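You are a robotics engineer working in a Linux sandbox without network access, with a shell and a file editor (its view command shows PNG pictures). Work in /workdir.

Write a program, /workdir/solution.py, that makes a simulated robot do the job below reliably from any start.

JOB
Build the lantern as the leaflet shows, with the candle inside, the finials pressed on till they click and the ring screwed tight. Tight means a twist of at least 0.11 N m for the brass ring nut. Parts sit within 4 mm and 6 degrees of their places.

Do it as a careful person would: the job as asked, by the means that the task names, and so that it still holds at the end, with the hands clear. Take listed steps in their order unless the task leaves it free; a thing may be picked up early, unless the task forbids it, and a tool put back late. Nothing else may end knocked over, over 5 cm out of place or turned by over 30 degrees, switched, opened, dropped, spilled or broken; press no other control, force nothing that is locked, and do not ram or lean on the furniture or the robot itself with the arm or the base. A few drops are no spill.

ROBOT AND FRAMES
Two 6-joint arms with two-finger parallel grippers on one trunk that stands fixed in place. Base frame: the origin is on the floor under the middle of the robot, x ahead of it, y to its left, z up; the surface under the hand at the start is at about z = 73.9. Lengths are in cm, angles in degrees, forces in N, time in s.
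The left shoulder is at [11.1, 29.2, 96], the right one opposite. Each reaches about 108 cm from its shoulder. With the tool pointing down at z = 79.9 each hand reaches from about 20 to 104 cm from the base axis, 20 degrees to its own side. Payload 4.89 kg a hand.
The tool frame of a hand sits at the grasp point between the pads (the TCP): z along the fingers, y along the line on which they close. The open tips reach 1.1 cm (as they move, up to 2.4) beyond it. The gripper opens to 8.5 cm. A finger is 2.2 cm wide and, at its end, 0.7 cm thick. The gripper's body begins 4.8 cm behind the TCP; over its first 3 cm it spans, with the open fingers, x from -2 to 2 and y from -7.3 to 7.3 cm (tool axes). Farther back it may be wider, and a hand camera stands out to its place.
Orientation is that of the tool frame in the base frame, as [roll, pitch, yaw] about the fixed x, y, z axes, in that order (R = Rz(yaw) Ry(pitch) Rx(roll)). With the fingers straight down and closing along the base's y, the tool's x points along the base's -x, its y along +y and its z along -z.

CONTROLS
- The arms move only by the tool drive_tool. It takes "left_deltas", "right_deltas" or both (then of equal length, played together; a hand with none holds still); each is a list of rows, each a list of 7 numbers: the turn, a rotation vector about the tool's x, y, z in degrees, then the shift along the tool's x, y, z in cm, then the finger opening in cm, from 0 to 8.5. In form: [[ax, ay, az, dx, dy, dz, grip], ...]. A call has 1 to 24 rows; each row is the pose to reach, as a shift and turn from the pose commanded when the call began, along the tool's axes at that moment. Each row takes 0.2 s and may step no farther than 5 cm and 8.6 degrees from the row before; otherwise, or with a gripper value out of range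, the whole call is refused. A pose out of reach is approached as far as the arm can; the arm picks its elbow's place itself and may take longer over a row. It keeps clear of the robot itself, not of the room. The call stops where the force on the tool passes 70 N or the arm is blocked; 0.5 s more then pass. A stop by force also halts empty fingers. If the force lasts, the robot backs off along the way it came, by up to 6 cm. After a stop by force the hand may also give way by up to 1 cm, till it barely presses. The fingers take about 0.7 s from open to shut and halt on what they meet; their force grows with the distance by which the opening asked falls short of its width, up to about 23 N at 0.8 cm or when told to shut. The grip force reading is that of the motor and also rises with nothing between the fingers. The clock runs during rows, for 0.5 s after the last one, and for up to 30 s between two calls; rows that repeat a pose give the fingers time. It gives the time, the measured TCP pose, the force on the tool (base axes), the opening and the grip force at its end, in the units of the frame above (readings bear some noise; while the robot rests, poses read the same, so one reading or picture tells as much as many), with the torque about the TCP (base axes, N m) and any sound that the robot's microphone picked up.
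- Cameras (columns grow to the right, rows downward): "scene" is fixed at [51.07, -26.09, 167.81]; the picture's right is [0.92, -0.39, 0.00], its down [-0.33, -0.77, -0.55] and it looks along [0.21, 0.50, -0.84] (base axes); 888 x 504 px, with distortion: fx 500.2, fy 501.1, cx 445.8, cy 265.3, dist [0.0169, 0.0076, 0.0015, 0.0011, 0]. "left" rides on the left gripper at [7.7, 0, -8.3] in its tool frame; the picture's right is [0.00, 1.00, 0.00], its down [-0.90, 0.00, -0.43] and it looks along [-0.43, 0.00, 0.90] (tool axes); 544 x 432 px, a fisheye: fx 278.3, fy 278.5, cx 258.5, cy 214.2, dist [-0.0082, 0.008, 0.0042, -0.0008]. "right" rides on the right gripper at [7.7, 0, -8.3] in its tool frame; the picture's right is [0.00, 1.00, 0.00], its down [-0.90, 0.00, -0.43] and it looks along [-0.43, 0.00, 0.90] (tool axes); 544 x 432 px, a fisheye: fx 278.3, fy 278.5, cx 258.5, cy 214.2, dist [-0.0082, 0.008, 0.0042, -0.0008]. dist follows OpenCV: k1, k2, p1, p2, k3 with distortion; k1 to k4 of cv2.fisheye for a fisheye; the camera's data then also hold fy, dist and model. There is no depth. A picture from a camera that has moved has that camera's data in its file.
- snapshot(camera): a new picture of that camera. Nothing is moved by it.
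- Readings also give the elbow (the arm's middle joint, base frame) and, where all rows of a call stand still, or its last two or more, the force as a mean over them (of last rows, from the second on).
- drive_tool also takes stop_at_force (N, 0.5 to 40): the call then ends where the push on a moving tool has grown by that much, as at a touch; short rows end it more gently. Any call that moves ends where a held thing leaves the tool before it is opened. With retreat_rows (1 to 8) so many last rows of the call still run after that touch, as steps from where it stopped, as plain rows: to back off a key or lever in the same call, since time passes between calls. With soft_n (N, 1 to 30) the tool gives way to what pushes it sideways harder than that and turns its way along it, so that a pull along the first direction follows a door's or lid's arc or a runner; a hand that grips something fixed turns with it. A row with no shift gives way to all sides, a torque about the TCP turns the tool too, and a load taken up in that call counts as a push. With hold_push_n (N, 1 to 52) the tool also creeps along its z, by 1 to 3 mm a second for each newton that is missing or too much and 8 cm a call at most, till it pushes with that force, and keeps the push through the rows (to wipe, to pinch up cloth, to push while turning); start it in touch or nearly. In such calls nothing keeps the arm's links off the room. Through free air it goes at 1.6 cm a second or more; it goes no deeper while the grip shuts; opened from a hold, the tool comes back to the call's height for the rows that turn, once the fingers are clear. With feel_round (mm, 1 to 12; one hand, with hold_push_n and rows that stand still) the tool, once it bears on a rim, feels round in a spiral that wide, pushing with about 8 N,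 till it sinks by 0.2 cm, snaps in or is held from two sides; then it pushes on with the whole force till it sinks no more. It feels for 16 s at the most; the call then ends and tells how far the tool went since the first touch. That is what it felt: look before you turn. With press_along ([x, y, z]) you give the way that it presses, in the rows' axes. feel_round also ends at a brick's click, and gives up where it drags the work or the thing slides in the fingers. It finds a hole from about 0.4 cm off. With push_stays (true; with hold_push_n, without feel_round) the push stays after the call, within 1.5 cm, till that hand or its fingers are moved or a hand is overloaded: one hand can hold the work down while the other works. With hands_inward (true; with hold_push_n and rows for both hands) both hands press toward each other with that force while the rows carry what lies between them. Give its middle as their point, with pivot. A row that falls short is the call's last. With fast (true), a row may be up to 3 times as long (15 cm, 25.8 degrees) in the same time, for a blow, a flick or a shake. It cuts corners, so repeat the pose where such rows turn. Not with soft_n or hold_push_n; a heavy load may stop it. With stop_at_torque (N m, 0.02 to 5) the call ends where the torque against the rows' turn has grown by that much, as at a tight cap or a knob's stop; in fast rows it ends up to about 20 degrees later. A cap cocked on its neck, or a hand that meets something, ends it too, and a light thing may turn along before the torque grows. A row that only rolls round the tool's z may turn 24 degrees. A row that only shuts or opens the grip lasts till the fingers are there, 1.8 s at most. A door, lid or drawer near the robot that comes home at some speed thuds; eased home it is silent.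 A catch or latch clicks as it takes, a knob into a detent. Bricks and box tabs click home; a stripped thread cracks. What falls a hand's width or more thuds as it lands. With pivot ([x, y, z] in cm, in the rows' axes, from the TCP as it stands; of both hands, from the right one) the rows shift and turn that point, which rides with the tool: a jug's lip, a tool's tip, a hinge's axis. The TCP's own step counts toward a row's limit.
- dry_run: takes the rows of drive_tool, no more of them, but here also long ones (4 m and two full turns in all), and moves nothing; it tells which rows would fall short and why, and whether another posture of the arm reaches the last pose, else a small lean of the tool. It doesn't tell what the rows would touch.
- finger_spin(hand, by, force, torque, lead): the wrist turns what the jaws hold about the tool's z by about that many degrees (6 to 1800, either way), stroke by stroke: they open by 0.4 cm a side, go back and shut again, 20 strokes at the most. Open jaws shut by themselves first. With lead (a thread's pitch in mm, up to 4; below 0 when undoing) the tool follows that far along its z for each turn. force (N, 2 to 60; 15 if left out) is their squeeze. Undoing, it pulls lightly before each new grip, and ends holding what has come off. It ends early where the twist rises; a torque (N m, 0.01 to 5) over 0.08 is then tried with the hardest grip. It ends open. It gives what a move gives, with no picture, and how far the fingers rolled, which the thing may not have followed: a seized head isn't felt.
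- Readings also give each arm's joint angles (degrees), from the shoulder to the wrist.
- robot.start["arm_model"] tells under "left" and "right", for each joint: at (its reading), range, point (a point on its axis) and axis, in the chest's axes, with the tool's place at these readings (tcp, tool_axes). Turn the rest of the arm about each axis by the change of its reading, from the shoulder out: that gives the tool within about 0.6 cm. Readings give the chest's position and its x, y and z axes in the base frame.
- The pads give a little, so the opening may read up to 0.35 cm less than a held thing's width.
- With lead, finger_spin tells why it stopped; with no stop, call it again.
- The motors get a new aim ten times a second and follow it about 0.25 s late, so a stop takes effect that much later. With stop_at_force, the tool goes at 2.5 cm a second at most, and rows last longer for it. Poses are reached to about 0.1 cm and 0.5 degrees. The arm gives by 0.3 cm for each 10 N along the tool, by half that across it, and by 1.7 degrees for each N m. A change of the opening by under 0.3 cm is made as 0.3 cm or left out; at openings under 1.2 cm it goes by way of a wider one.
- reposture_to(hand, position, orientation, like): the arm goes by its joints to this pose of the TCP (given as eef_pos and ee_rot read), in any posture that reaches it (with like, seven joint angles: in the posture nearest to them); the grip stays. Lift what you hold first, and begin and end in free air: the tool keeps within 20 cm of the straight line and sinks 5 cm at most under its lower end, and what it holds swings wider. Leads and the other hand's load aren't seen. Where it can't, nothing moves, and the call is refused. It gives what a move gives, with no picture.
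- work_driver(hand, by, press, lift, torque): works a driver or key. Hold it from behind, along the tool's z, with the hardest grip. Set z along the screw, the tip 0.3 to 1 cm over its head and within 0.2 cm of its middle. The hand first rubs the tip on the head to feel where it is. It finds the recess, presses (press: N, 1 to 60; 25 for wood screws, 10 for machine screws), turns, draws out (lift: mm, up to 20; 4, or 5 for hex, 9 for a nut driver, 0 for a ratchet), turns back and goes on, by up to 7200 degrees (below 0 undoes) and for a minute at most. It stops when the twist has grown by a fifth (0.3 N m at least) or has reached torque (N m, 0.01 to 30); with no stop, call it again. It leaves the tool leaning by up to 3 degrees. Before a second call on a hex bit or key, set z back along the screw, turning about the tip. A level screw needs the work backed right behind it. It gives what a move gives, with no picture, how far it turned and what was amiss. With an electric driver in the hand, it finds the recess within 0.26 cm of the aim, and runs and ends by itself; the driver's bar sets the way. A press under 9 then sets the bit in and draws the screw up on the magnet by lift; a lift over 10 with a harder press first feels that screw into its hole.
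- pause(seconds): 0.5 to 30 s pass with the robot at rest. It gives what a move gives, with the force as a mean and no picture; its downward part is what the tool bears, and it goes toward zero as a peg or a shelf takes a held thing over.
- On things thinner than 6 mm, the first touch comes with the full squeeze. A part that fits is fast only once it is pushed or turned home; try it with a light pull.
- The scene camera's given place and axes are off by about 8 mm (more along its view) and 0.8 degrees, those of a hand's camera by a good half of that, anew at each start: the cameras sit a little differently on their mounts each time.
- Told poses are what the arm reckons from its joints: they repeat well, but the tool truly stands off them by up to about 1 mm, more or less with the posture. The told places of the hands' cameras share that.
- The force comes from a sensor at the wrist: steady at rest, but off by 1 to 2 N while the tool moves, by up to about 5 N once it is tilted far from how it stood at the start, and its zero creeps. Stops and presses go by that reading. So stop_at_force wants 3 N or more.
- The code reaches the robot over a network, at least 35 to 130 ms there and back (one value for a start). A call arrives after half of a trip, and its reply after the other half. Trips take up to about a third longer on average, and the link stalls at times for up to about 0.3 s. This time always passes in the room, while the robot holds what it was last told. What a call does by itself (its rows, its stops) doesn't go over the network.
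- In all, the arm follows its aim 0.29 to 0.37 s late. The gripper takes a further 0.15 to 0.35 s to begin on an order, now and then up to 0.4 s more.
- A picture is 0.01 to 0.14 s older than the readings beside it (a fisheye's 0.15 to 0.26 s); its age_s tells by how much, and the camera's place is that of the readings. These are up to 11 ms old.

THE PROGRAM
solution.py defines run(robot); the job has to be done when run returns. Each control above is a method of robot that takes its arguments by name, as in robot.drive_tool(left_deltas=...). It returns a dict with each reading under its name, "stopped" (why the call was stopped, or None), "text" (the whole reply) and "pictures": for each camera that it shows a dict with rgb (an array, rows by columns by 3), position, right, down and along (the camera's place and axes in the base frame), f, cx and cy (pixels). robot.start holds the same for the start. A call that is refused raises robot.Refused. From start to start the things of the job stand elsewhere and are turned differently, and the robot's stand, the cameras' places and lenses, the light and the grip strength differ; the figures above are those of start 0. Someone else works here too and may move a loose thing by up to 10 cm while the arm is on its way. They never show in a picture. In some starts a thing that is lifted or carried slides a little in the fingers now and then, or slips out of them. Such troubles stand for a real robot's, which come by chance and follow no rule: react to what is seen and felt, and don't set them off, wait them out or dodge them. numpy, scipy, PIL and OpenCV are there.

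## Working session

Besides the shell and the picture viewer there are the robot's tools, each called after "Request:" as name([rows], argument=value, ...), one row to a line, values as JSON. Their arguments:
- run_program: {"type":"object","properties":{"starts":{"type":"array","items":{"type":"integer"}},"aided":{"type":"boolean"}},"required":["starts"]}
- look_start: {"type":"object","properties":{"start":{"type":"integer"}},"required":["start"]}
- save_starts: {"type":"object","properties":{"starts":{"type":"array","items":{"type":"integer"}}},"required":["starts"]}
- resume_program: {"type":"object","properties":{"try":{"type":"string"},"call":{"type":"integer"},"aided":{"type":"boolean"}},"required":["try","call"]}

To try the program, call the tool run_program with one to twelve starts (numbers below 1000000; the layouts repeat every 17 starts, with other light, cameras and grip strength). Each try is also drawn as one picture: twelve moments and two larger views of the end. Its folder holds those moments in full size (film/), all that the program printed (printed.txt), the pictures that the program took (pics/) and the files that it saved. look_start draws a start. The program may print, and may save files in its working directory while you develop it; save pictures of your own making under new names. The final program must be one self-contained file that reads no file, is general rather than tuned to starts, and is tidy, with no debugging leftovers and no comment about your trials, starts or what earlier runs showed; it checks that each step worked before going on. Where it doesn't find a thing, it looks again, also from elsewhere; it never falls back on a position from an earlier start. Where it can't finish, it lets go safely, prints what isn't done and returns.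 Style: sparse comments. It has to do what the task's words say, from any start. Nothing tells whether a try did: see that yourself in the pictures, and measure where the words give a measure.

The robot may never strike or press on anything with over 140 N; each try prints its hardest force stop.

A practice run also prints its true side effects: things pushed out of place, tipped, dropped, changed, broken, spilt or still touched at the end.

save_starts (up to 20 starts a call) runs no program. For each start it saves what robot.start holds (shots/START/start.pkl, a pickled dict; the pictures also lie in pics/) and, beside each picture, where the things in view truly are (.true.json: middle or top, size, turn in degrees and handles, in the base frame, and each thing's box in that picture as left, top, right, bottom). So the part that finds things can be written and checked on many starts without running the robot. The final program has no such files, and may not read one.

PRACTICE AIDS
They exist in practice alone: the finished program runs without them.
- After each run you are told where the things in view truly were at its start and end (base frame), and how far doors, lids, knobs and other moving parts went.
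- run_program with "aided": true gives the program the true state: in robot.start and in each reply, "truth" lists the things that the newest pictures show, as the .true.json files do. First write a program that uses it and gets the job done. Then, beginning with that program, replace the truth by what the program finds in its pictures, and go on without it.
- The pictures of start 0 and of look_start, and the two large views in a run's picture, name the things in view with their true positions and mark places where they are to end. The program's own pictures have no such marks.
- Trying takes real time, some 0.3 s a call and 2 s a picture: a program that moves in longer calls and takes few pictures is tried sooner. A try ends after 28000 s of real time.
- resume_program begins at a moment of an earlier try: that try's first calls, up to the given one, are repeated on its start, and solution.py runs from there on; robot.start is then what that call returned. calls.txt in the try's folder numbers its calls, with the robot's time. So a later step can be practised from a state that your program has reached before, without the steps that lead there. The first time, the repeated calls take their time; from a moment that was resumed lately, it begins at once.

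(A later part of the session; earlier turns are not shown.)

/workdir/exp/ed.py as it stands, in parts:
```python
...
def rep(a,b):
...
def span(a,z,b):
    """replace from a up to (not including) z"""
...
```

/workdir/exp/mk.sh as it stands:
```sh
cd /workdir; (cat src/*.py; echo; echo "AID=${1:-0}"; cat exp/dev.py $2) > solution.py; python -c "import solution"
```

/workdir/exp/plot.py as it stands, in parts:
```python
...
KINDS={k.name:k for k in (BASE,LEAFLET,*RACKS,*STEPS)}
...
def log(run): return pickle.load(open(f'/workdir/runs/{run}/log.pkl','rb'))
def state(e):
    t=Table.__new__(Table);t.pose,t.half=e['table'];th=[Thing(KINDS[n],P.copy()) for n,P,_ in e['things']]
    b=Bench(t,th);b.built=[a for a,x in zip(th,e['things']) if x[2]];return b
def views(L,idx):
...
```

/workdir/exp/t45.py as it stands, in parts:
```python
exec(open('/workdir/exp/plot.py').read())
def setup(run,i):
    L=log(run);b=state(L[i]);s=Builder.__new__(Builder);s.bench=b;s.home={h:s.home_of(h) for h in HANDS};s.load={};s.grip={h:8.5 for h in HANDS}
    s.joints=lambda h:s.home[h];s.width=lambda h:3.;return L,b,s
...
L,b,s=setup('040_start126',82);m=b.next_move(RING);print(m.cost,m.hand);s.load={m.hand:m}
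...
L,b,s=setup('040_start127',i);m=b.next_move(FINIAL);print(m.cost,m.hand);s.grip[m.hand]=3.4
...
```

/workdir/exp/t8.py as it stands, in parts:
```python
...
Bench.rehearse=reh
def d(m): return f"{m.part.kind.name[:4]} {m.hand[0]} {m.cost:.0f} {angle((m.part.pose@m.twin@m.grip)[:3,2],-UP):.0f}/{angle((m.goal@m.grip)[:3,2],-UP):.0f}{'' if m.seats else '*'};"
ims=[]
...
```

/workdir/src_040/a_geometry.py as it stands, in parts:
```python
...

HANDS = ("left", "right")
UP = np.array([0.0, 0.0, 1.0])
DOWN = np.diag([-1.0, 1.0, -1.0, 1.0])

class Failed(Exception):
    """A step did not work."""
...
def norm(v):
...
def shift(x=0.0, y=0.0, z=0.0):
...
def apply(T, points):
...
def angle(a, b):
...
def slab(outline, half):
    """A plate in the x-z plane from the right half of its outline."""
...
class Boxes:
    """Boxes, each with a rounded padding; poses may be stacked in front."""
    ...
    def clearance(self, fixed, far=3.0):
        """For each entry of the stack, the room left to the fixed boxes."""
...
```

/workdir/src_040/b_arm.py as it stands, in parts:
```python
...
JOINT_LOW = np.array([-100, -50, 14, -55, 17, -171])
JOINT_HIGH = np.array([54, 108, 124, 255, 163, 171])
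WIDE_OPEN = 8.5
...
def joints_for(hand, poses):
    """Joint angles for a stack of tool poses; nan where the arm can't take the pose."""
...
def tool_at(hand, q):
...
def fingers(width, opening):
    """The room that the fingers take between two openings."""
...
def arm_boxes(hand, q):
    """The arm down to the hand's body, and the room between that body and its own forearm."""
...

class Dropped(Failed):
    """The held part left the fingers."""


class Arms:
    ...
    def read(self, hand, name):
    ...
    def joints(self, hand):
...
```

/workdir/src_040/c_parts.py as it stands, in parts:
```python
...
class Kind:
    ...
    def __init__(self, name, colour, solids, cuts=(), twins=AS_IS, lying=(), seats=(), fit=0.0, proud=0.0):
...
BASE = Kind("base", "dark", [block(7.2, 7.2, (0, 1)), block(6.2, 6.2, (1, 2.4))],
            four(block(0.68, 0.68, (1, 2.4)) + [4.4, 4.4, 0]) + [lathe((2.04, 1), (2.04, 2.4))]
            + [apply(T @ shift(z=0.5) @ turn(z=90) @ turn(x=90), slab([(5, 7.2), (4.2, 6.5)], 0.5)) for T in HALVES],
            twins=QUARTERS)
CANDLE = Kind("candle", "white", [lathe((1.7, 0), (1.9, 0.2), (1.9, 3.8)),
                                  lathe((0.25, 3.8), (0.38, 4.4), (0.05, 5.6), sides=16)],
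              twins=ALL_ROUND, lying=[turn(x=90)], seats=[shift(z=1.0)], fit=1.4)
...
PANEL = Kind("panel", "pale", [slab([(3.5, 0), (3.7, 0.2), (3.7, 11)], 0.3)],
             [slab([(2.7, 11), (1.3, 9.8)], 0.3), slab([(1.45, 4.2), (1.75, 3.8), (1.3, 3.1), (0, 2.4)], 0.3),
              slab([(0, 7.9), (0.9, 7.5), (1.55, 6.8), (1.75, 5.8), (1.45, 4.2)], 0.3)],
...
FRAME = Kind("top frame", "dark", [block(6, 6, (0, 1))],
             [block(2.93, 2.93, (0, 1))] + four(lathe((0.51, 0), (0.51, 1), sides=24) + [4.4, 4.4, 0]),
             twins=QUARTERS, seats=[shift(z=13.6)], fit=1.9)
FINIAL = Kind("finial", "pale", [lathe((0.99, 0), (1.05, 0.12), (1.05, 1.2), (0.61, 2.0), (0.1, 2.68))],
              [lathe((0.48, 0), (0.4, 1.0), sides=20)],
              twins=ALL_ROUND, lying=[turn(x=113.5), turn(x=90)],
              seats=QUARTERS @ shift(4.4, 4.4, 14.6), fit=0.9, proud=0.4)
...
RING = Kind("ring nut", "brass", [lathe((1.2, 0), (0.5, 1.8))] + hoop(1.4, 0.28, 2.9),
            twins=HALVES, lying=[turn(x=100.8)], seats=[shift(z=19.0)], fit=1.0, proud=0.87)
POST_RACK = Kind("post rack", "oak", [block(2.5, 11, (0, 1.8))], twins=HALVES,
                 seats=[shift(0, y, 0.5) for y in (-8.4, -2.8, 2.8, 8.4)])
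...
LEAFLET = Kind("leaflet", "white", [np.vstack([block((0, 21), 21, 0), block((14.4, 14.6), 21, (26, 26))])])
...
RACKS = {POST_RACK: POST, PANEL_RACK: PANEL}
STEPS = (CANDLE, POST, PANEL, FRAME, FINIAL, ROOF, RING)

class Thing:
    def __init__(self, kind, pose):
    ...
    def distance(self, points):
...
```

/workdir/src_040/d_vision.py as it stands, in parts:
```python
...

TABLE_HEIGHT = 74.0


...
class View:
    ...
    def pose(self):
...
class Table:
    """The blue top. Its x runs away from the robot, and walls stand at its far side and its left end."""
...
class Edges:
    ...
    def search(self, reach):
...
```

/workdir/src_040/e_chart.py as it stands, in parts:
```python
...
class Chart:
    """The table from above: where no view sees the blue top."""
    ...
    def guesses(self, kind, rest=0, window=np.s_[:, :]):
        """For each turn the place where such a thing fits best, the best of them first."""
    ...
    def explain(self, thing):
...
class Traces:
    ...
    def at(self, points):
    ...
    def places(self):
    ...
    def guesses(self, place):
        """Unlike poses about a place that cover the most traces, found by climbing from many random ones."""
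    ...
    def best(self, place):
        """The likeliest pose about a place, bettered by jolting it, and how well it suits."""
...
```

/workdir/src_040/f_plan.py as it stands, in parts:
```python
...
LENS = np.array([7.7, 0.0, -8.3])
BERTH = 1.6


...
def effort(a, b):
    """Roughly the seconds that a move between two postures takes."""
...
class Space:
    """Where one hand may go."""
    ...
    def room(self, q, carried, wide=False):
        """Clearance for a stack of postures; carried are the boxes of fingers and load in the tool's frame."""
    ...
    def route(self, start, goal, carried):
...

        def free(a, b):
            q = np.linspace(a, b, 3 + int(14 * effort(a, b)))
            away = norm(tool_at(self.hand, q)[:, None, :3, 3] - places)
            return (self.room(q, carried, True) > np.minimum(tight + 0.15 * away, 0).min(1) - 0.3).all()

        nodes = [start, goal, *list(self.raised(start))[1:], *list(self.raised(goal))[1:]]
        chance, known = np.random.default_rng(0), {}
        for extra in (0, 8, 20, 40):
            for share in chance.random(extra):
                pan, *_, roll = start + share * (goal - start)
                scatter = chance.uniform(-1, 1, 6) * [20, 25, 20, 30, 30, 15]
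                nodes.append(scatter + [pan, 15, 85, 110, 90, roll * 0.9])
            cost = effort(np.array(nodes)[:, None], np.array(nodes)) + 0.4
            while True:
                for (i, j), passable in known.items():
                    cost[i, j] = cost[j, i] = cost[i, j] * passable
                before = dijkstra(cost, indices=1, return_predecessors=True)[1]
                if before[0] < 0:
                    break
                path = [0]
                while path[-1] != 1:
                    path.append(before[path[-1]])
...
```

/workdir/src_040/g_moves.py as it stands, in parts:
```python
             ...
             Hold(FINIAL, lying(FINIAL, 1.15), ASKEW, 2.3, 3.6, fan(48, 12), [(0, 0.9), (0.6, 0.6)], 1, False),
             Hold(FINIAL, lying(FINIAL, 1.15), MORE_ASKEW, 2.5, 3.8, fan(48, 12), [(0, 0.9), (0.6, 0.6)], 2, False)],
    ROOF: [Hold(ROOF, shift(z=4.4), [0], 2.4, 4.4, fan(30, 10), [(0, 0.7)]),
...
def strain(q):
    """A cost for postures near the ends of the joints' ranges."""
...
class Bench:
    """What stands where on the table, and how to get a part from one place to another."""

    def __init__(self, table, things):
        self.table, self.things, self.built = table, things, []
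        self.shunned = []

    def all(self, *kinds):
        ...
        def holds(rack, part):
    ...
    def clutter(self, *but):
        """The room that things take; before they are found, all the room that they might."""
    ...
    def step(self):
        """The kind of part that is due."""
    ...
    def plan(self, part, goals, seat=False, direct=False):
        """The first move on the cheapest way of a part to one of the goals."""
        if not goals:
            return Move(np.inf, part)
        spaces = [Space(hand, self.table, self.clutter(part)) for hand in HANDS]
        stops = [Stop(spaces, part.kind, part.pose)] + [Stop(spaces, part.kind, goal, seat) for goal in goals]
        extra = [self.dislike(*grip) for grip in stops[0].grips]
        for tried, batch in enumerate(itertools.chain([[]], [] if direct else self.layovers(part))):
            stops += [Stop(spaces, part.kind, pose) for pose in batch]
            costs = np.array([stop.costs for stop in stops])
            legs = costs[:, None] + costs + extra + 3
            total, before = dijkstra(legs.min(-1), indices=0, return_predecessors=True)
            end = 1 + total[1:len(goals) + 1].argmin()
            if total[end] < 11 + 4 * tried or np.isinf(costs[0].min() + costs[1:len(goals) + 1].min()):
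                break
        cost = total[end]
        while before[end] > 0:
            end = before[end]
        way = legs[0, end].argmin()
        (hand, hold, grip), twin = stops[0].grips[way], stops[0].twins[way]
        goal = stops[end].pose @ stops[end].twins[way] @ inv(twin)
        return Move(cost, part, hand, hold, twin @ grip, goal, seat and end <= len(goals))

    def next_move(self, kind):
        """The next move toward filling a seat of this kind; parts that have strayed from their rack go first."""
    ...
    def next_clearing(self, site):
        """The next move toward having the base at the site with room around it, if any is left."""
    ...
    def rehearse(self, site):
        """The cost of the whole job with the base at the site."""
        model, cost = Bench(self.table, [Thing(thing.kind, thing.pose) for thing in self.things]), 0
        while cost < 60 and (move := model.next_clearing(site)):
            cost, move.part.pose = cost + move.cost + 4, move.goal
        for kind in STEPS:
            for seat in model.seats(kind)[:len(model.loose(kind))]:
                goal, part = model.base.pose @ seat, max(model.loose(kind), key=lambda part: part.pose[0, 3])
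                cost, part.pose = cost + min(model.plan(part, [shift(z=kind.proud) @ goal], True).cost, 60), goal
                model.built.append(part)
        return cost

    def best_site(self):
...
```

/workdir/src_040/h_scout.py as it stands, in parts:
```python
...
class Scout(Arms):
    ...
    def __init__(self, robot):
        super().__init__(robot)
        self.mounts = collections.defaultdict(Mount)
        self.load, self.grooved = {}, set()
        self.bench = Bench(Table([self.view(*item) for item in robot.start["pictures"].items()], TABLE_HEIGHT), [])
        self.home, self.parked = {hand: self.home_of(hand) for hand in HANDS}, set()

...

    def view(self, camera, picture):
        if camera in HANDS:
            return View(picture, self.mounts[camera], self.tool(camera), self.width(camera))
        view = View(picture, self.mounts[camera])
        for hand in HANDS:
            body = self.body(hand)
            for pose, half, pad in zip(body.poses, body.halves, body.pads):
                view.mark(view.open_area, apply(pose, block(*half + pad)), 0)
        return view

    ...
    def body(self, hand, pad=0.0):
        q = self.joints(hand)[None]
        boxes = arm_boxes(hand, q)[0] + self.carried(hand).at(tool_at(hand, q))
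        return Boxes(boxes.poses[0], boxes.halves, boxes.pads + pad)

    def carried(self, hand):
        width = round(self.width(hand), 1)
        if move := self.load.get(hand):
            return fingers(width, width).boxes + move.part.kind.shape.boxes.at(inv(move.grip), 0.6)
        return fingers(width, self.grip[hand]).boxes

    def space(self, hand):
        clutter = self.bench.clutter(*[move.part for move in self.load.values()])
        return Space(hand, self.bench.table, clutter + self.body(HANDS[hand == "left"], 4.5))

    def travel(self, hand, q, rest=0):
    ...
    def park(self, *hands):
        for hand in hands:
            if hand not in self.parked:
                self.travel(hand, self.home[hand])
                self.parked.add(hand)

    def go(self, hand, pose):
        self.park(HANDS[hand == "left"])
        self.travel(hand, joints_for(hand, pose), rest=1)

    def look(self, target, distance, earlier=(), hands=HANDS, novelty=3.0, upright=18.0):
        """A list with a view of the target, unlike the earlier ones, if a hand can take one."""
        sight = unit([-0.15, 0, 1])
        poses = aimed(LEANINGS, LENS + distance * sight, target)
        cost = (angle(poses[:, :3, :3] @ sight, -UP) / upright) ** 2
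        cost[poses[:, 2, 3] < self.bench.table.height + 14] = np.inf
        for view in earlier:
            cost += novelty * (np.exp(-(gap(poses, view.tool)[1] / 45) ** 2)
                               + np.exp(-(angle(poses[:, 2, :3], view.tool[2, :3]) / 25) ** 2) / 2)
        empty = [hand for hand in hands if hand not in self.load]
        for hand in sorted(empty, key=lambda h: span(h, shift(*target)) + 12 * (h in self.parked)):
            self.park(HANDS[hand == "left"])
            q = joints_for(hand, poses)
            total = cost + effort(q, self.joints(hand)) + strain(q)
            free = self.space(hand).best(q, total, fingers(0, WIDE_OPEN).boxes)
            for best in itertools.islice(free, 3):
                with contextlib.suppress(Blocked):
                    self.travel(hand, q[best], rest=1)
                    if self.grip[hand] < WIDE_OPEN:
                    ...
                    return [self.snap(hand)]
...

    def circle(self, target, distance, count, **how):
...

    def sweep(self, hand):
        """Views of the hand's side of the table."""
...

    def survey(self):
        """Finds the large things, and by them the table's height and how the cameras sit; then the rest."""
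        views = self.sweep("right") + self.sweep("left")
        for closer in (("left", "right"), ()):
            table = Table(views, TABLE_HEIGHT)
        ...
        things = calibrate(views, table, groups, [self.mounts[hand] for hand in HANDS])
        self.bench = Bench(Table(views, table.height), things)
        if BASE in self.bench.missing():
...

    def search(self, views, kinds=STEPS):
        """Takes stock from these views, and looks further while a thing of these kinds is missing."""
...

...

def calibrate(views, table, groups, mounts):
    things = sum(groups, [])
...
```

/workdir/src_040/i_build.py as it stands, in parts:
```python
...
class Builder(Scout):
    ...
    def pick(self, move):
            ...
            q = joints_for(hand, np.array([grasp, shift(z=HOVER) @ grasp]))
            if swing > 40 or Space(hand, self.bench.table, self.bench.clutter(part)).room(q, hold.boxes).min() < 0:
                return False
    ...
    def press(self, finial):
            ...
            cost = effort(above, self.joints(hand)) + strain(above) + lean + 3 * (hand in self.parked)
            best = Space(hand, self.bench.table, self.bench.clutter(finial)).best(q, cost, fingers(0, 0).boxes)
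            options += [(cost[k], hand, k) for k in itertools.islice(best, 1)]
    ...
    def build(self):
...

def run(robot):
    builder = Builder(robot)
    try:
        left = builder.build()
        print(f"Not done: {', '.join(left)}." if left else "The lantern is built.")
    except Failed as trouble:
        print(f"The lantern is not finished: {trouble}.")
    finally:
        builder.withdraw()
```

View /workdir/v/a.png

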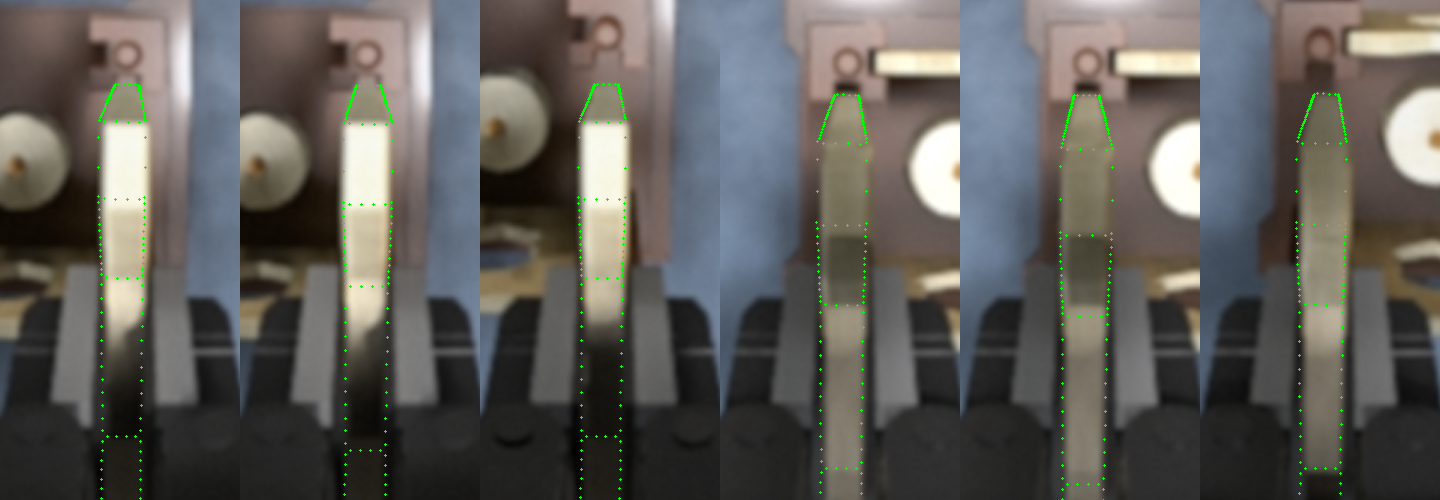

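```bash
cd /workdir && python - <<'E'
exec(open('/workdir/exp/ed.py').read())
rep('slab([(2.7, 11), (1.3, 9.8)], 0.3)','slab([(2.59, 11), (1.3, 9.8)], 0.3)')
span('''        for extra in (0, 8, 20, 40):''','''            cost = effort(np.array(nodes)''','''        for extra in (0, 10, 20, 40, 60):
            for share, height in chance.random((extra, 2)):
                q = start + share * (goal - start)
                aloft = [q[0], 15, 85, 110, 90, q[5]] + chance.uniform(-1, 1, 6) * [20, 25, 20, 30, 30, 15]
                q = np.clip(q + np.sqrt(height) * (aloft - q), JOINT_LOW + 3, JOINT_HIGH - 3)
                if self.room(q[None], carried, True)[0] > 0:
                    nodes.append(q)
''')
rep('''    def __init__(self, table, things):
        self.table, self.things, self.built = table, things, []
        self.shunned = []
''','''    def __init__(self, table, things, home=None):
        self.table, self.things, self.built, self.shunned = table, things, [], []
        self.home = home or {hand: self.home_of(hand) for hand in HANDS}

    def home_of(self, hand):
        """The posture in which an arm waits while the other one works."""
        q = np.array([[pan, -12, 112, 100, 90, 0] for pan in range(-15, 50, 5)], float)
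        return q[arm_boxes(hand, q)[0].clearance(self.table.boxes() + self.clutter(), 4.0).argmax()]

    def space(self, hand, but):
        idle = OTHER[hand]
        return Space(hand, self.table, self.clutter(but) + whole_arm(idle, self.home[idle], OPEN_HAND, ELBOW_ROOM + 1))
''')
rep('''        spaces = [Space(hand, self.table, self.clutter(part)) for hand in HANDS]
''','''        spaces = [self.space(hand, part) for hand in HANDS]
''')
rep('''[Thing(thing.kind, thing.pose) for thing in self.things]), 0''','''[Thing(thing.kind, thing.pose) for thing in self.things], self.home), 0''')
span('''        self.load, self.grooved = {}, set()''','''    def view(self, camera''','''        self.load, self.grooved, self.parked = {}, set(), set()
        self.bench = Bench(Table([self.view(*item) for item in robot.start["pictures"].items()], TABLE_HEIGHT), [])

''')
span('''        q = self.joints(hand)[None]
        boxes = arm_boxes''','''    def carried(self''','''        return whole_arm(hand, self.joints(hand), self.carried(hand), pad)

''')
rep('''clutter + self.body(HANDS[hand == "left"], 4.5))''','''clutter + self.body(OTHER[hand], ELBOW_ROOM))''')
rep('self.travel(hand, self.home[hand])','self.travel(hand, self.bench.home[hand])')
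rep('''        self.park(HANDS[hand == "left"])
        self.travel(hand, joints_for''','''        self.park(OTHER[hand])
        self.travel(hand, joints_for''')
rep('''self.park(HANDS[hand == "left"])''','''self.park(OTHER[hand])''')
rep('''            total = cost + effort(q, self.joints(hand)) + strain(q)
            free = self.space(hand).best(q, total, fingers(0, WIDE_OPEN).boxes)
''','''            free = self.space(hand).best(q, cost + effort(q, self.joints(hand)) + strain(q), OPEN_HAND)
''')
rep('Bench(Table(views, table.height), things)','Bench(Table(views, table.height), things, self.bench.home)')
rep('''HANDS = ("left", "right")
''','''HANDS = ("left", "right")
OTHER = {"left": "right", "right": "left"}
''')
rep('''BERTH = 1.6
''','''OPEN_HAND = fingers(0, WIDE_OPEN).boxes
BERTH = 1.6  # kept from things while travelling
ELBOW_ROOM = 4.5  # kept from the other arm besides
''')
rep('''class Dropped(Failed):''','''def whole_arm(hand, q, carried, pad):
    boxes = arm_boxes(hand, q[None])[0] + carried.at(tool_at(hand, q[None]))
    return Boxes(boxes.poses[0], boxes.halves, boxes.pads + pad)


class Dropped(Failed):''')
rep('''            if swing > 40 or Space(hand, self.bench.table, self.bench.clutter(part)).room(q, hold.boxes).min() < 0:''','''            if swing > 40 or self.bench.space(hand, part).room(q, hold.boxes).min() < 0:''')
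rep('''Space(hand, self.bench.table, self.bench.clutter(finial)).best(''','''self.bench.space(hand, finial).best(''')
E
python exp/lint.py
sed -i 's/b=Bench(t,th);/b=Bench(t,th,Bench(t,[]).home);/' exp/plot.py
sed -i 's/s.home={h:s.home_of(h) for h in HANDS}/s.home=b.home/' exp/t45.py; python exp/t45.py; timeout 500 python exp/t39.py panel 60 | tail -5
```

```text
2081 lines; 0 over 120; max 120
12.781340559985827 left
ends [ -2.  68.  32.  69. 110. 150.] [ 51.  73.  40. 103. 154. -78.] [1.   0.38]
 raised [1. 1. 1. 1. 1. 1. 1. 1.] [4.73 4.73 4.73 4.73 4.73 4.73 4.72 4.72]
 raised [  0.38  -1.92  -4.92  -8.92 -12.15 -13.62 -13.35 -13.13] [0.38 0.38 0.38 0.38 0.38 0.38 0.38 0.38]
full blocked 4.6
a 2 0.0
g blocked 3.6
11.861204117226045 left
ends [-10. -12. 112. 100.  90.   0.] [ -1.  41.  82. 122.  90.  -5.] [1. 1.]
 raised [1. 1. 1. 1. 1. 1. 1. 1.] [5.14 5.14 5.14 5.14 5.14 5.14 5.14 5.14]
 raised [1. 1. 1. 1. 1. 1. 1. 1.] [5.13 5.13 5.13 5.13 5.13 5.13 5.13 5.13]
full 2 0.0
a 2 0.0
g 2 0.0
112 [-0.3 -0.3 -0.3 -0.3 -0.2 -0.2 -0.2 -0.2 -0.2 -0.2 -0.2 -0.1 -0.1 -0.1 -0.1 -0.1 -0.1 -0.1 -0.1 -0.1 -0.1 -0.1 -0.1 -0.1 -0.1 -0.1 -0.1 -0.1 -0.1 -0.1 -0.1 -0.1 -0.1 -0.1 -0.1 -0.1 -0.1 -0.1 -0.1
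 -0.1 -0.1 -0.1 -0.1 -0.1 -0.1 -0.1 -0.1 -0.  -0.  -0.  -0.  -0.  -0.  -0.  -0.  -0.  -0.  -0.  -0.  -0.  -0.  -0.  -0.  -0.  -0.  -0.  -0.  -0.  -0.  -0.  -0.  -0.  -0.  -0.  -0.   0.   0.   0.
  0.   0.   0.   0.   0.   0.   0.   0.   0.   0.   0.   0.   0.   0.   0.   0.1  0.1  0.1  0.1  0.1  0.1  0.1  0.1  0.1  0.1  0.2  0.2  0.5  0.5  0.6  0.6  1.5  1.5  1.6]
```

```bash
cd /workdir && python - <<'E'
exec(open('/workdir/exp/ed.py').read())
rep('''        idle = OTHER[hand]
        return Space(hand, self.table, self.clutter(but) + whole_arm(idle, self.home[idle], OPEN_HAND, ELBOW_ROOM + 1))
''','''        """Where a hand may work: not at or just under the waiting arm."""
        waiting = whole_arm(OTHER[hand], self.home[OTHER[hand]], OPEN_HAND, ELBOW_ROOM + 1)
        return Space(hand, self.table, self.clutter(but) + waiting + waiting.at(shift(z=-8)))
''')
E
python exp/t45.py | head -8; cat > exp/t47.py <<'E'
exec(open('/workdir/exp/plot.py').read())
from multiprocessing import Pool
def one(run):
    L=log(run);e=next(e for e in L if e['tag']=='pick');b=state(e);s=Builder.__new__(Builder);s.bench=b;s.load={};s.grip={h:4. for h in HANDS}
    Q=dict(b.home);s.joints=lambda h:Q[h];s.width=lambda h:3.;site=b.best_site();out=[];t0=time.time();top=[]
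    def go(h,T,tag):
        for hh,q in ((OTHER[h],b.home[OTHER[h]]),(h,joints_for(h,T))):
            if norm(Q[hh]-q)>.1:
                try:
                    r=s.space(hh).route(Q[hh],q,s.carried(hh))
                    if hh in s.load: z=np.hstack([tool_at(hh,np.linspace(a,c,9))[:,2,3] for a,c in zip(r,r[1:])]);top.append(z.max()-max(z[0],z[-1]))
                except Blocked: out.append('BLOCKED'+tag+('p' if hh!=h else ''))
            Q[hh]=q
    for _ in range(40):
        if not b.step(): break
        try: m=(not b.built and b.next_clearing(site)) or b.next_move(b.step())
        except Failed as f: out.append(str(f));break
        k=m.part.kind;out.append(k.name[:2]+('' if m.seats else '~')+(f'{m.cost:.0f}' if m.cost>15 else ''))
        s.width=lambda h:m.hold.opening;s.grip[m.hand]=m.hold.opening
        go(m.hand,shift(z=5)@m.part.pose@m.grip,'a');s.load={m.hand:m};s.width=lambda h:m.hold.width
        go(m.hand,shift(z=k.fit+2.5 if m.seats else 5)@m.goal@m.grip,'b');s.load={};m.part.pose=m.goal
        if m.seats: b.built.append(m.part)
    return run[9:],' '.join(out).replace('po po po po','P4').replace('pa pa pa pa','N4'),np.sort(top)[-3:].round(),round(time.time()-t0)
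runs=[f'039_start{n}' for n in range(102,112)]+[f'040_start{n}' for n in range(112,119)]
with Pool(2) as p:
    for r in p.imap(one,runs): print(*r,flush=True)
E
timeout 575 python exp/t47.py
```

```text
13.766212192948243 left
ends [ -8.  45.  78. 123.  90. 138.] [ 36.  64.  41. 104.  90. -11.] [1. 1.]
 raised [1. 1. 1. 1. 1. 1. 1. 1.] [5.51 5.51 5.51 5.51 5.51 5.51 5.51 5.51]
 raised [1. 1. 1. 1. 1. 1. 1. 1.] [5.13 5.13 5.13 5.13 5.13 5.13 5.13 5.13]
full 4 0.2
a 2 0.0
g 3 0.0
11.861204117226045 left
102 ca~ ba~ ca P4 N4 to fi fi fi fi~ fi ro ri~15 ri~ ri [18. 18. 19.] 14
103 ba~ ca P4 N4 to fi fi fi fi~ fi ro ri~ ri [30. 30. 30.] 11
104 ca P4 N4 to fi fi~ fi fi~ fi fi~16 fi ro ri~ ri [24. 24. 24.] 19
105 ri~ ba~ ca P4 N4 to fi fi fi fi~ fi ro ri~ ri [19. 24. 30.] 14
106 ba~ ca P4 N4 to fi fi fi fi~ fi ro ri~27 ri~ ri [23. 24. 30.] 15
107 ro~ ba~ ca P4 N4 to fi fi fi fi~ fi ro ri~ ri [18. 19. 24.] 12
108 to~ ba~ ca P4 N4 to fi fi fi~ fi fi~15 fi ro ri~ ri [14. 23. 24.] 17
109 to~ ba~ ca P4 N4 to fi fi fi~20 fi fi~ fi ro ri~ ri [14. 18. 23.] 19
110 ba~ ca P4 N4 to fi~ fi fi~ fi fi~ fi fi~ fi ro ri~ ri [30. 30. 30.] 27
111 to~ ba~ ca P4 N4 to fi fi fi fi ro ri~ ri [14. 18. 23.] 10
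112 to~ ba~ ca P4 N4 to fi fi fi fi~ fi ro ri~ ri [14. 19. 23.] 14
113 to~ ba~ ca P4 N4 to fi fi fi fi~16 fi ro ri~ ri~ ri [14. 16. 18.] 14
114 to~ ba~ ca P4 N4 to fi fi fi fi~ fi ro ri~ ri [18. 19. 19.] 13
115 ca P4 N4 to fi fi~ fi fi~ fi fi~ fi ro ri~ ri [14. 14. 19.] 15
116 to~ ba~ ca P4 N4 to fi fi fi~ fi fi~ fi ro ri~ ri [18. 19. 24.] 16
117 to~ ba~ ca P4 N4 to fi fi fi~ fi fi~ fi ro ri~ ri~ ri [14. 19. 23.] 18
118 ba~ ca P4 N4 to fi fi fi fi~ fi ro ri~ ri [14. 15. 18.] 13
```

```bash
cd /workdir && python - <<'E'
exec(open('/workdir/exp/ed.py').read())
rep('''            cost = effort(np.array(nodes)[:, None], np.array(nodes)) + 0.4
''','''            climb = np.maximum(tool_at(self.hand, np.array(nodes))[:, 2, 3] - places[:, 2].max(), 0)
            cost = effort(np.array(nodes)[:, None], np.array(nodes)) + 0.4 + (climb[:, None] ** 2 + climb ** 2) / 100
''')
E
timeout 575 python exp/t47.py | sed 's/ca P4 N4 to//; s/fi fi//g'
```

```text
102 ca~ ba~   ~ fi ro ri~15 ri~ ri [13. 15. 19.] 15
103 ba~   ~ fi ro ri~ ri [19. 24. 30.] 11
104  ~ ~ ~16 fi ro ri~ ri [12. 13. 14.] 19
105 ri~ ba~   ~ fi ro ri~ ri [14. 19. 24.] 16
106 ba~   ~ fi ro ri~27 ri~ ri [14. 14. 14.] 14
107 ro~ ba~   ~ fi ro ri~ ri [12. 14. 14.] 13
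108 to~ ba~   fi~ ~15 fi ro ri~ ri [11. 13. 14.] 15
109 to~ ba~   fi~20 ~ fi ro ri~ ri [13. 13. 14.] 18
110 ba~  fi~ ~ ~ ~ fi ro ri~ ri [16. 19. 24.] 26
111 to~ ba~    ro ri~ ri [10. 13. 13.] 10
112 to~ ba~   ~ fi ro ri~ ri [10. 13. 14.] 13
113 to~ ba~   ~16 fi ro ri~ ri~ ri [10. 13. 14.] 13
114 to~ ba~   ~ fi ro ri~ ri [14. 14. 14.] 12
115  ~ ~ ~ fi ro ri~ ri [10. 14. 14.] 15
116 to~ ba~   fi~ ~ fi ro ri~ ri [10. 13. 14.] 15
117 to~ ba~   fi~ ~ fi ro ri~ ri~ ri [14. 14. 14.] 17
118 ba~   ~ fi ro ri~ ri [10. 13. 14.] 11
```

```bash
cd /workdir && cat > exp/t48.py <<'E'
exec(open('/workdir/exp/plot.py').read())
import re
C=collections.defaultdict(list)
for f in sorted(glob.glob('runs/0[34]*_start*/log.pkl')):
    run=f.split('/')[1];L=log(run);txt=open(f'runs/{run}/printed.txt').read()
    for i,e in enumerate(L):
        if e['tag']!='pick': continue
        th=[Thing(KINDS[n],P) for n,P,bt in e['things'] if not bt and KINDS[n] in STEPS];T=e['T']
        p=min(th,key=lambda t:t.distance(apply(T,[0,0,1.5])-5*UP))
        if p.kind not in(FINIAL,RING) or p.pose[2,2]>.9: continue
        a=abs(90-angle(p.pose[:3,2]*[1,1,0],T[:3,1]));m=re.search(rf'#{i}\D.*?(MOVE|$)',txt,re.S).group(0)
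        C[p.kind.name,min((0,25,55),key=lambda x:abs(x-a)),'missed' in m].append(run[1:3]+'.'+run[9:]+f'#{i}')
for k,v in sorted(C.items()): print(k,len(v),v[:6] if k[2] or k[1]==55 else '')
E
python exp/t48.py
```

```text
('finial', 0, False) 244 
('finial', 25, False) 25 
('finial', 25, True) 1 ['35.27#19']
('finial', 55, False) 21 ['30.1#29', '30.2#63', '30.5#23', '30.7#63', '31.10#22', '31.11#72']
('finial', 55, True) 2 ['39.103#61', '40.126#55']
('ring nut', 0, False) 69 
('ring nut', 25, False) 9 
('ring nut', 55, False) 3 ['31.15#25', '36.20#27', '40.117#17']
```

```bash
cd /workdir && python - <<'E'
exec(open('/workdir/exp/ed.py').read())
rep('[(0, 0.9), (0.6, 0.6)], 2, False)],','[(0, 0.9), (0.6, 0.6)], 4, False)],')
span('''    def sweep(self, hand):''','''    def search(self, views''','''    def sweep(self, earlier=()):
        """Views of the whole table, each hand taking its own side."""
        table, views = self.bench.table, []
        stations = (14, -3), (36, -3), (36, -1), (14, -1), (14, 1), (36, 1), (36, 3), (14, 3)
        for hand, (depth, side) in itertools.product(HANDS[::-1], stations):
            place = table.pose @ shift(depth - table.half[0], 0.24 * side * table.half[1])
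            if hand == min(HANDS, key=lambda h: span(h, place)):
                views += self.look(place[:3, 3], 40, [*earlier, *views[-3:]], [hand], novelty=2)
        return views

    def survey(self):
        """Finds the large things, and by them the table's height and how the cameras sit; then the rest."""
        views = []
        for _ in range(3):
            views += self.sweep(views)
            table, groups = find_large(views)
            if len(groups) == len(LARGE):
                break
        marks = [group[0].pose for group in groups if group[0].kind in (BASE, FRAME, POST_RACK)] or [table.pose]
        for hand in HANDS:
            mark = min(marks, key=lambda pose: span(hand, pose))
            views += self.circle(mark[:3, 3] + 2 * UP, 28.5, 4, hands=[hand])
        table, groups = find_large(views)
        if all(group[0].kind is not BASE for group in groups):
            raise Failed("the base is not in sight")
        things = calibrate(views, table, groups, [self.mounts[hand] for hand in HANDS])
        self.bench = Bench(Table(views, table.height), things, self.bench.home)
        self.search(views)

''')
rep('''                views = self.sweep("right") + self.sweep("left")
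''','''                views = self.sweep()
''')
rep('''        views = self.sweep("right") + self.sweep("left")
''','''        views = self.sweep()
''')
rep('''def calibrate(views, table, groups, mounts):''','''def find_large(views):
    """The table and, roughly, the large things on it, each with the parts that it holds."""
    table = Table(views, TABLE_HEIGHT)
    chart, groups = Chart(views, table), []
    for kind in LARGE:
        for thing in chart.guesses(kind)[:1]:
            chart.explain(thing)
            groups.append([thing] + [Thing(RACKS[kind], thing.pose @ slot) for slot in kind.seats if kind in RACKS])
    return table, groups


def calibrate(views, table, groups, mounts):''')
rep('''STEPS = (CANDLE,''','''LARGE = (LEAFLET, BASE, *RACKS, FRAME)
STEPS = (CANDLE,''')
rep('''TABLE_HEIGHT = 74.0
''','''TABLE_HEIGHT = 74.0  # a first guess; the survey measures it
''')
span('''def run(robot):''','','''def run(robot):
    with contextlib.ExitStack() as at_end:
        try:
            builder = Builder(robot)
            at_end.callback(builder.withdraw)
            left = builder.build()
        except (Failed, ValueError) as trouble:
            left = [f"the lantern to build and check ({trouble})"]
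    print(f"Not done: {', '.join(left)}." if left else "The lantern is built.")
''')
E
python exp/lint.py; sed -i 's/^SEED=0/SEED=1/' exp/drop.py; sh exp/mk.sh 0 exp/drop.py
```

```text
2094 lines; 0 over 120; max 120
```

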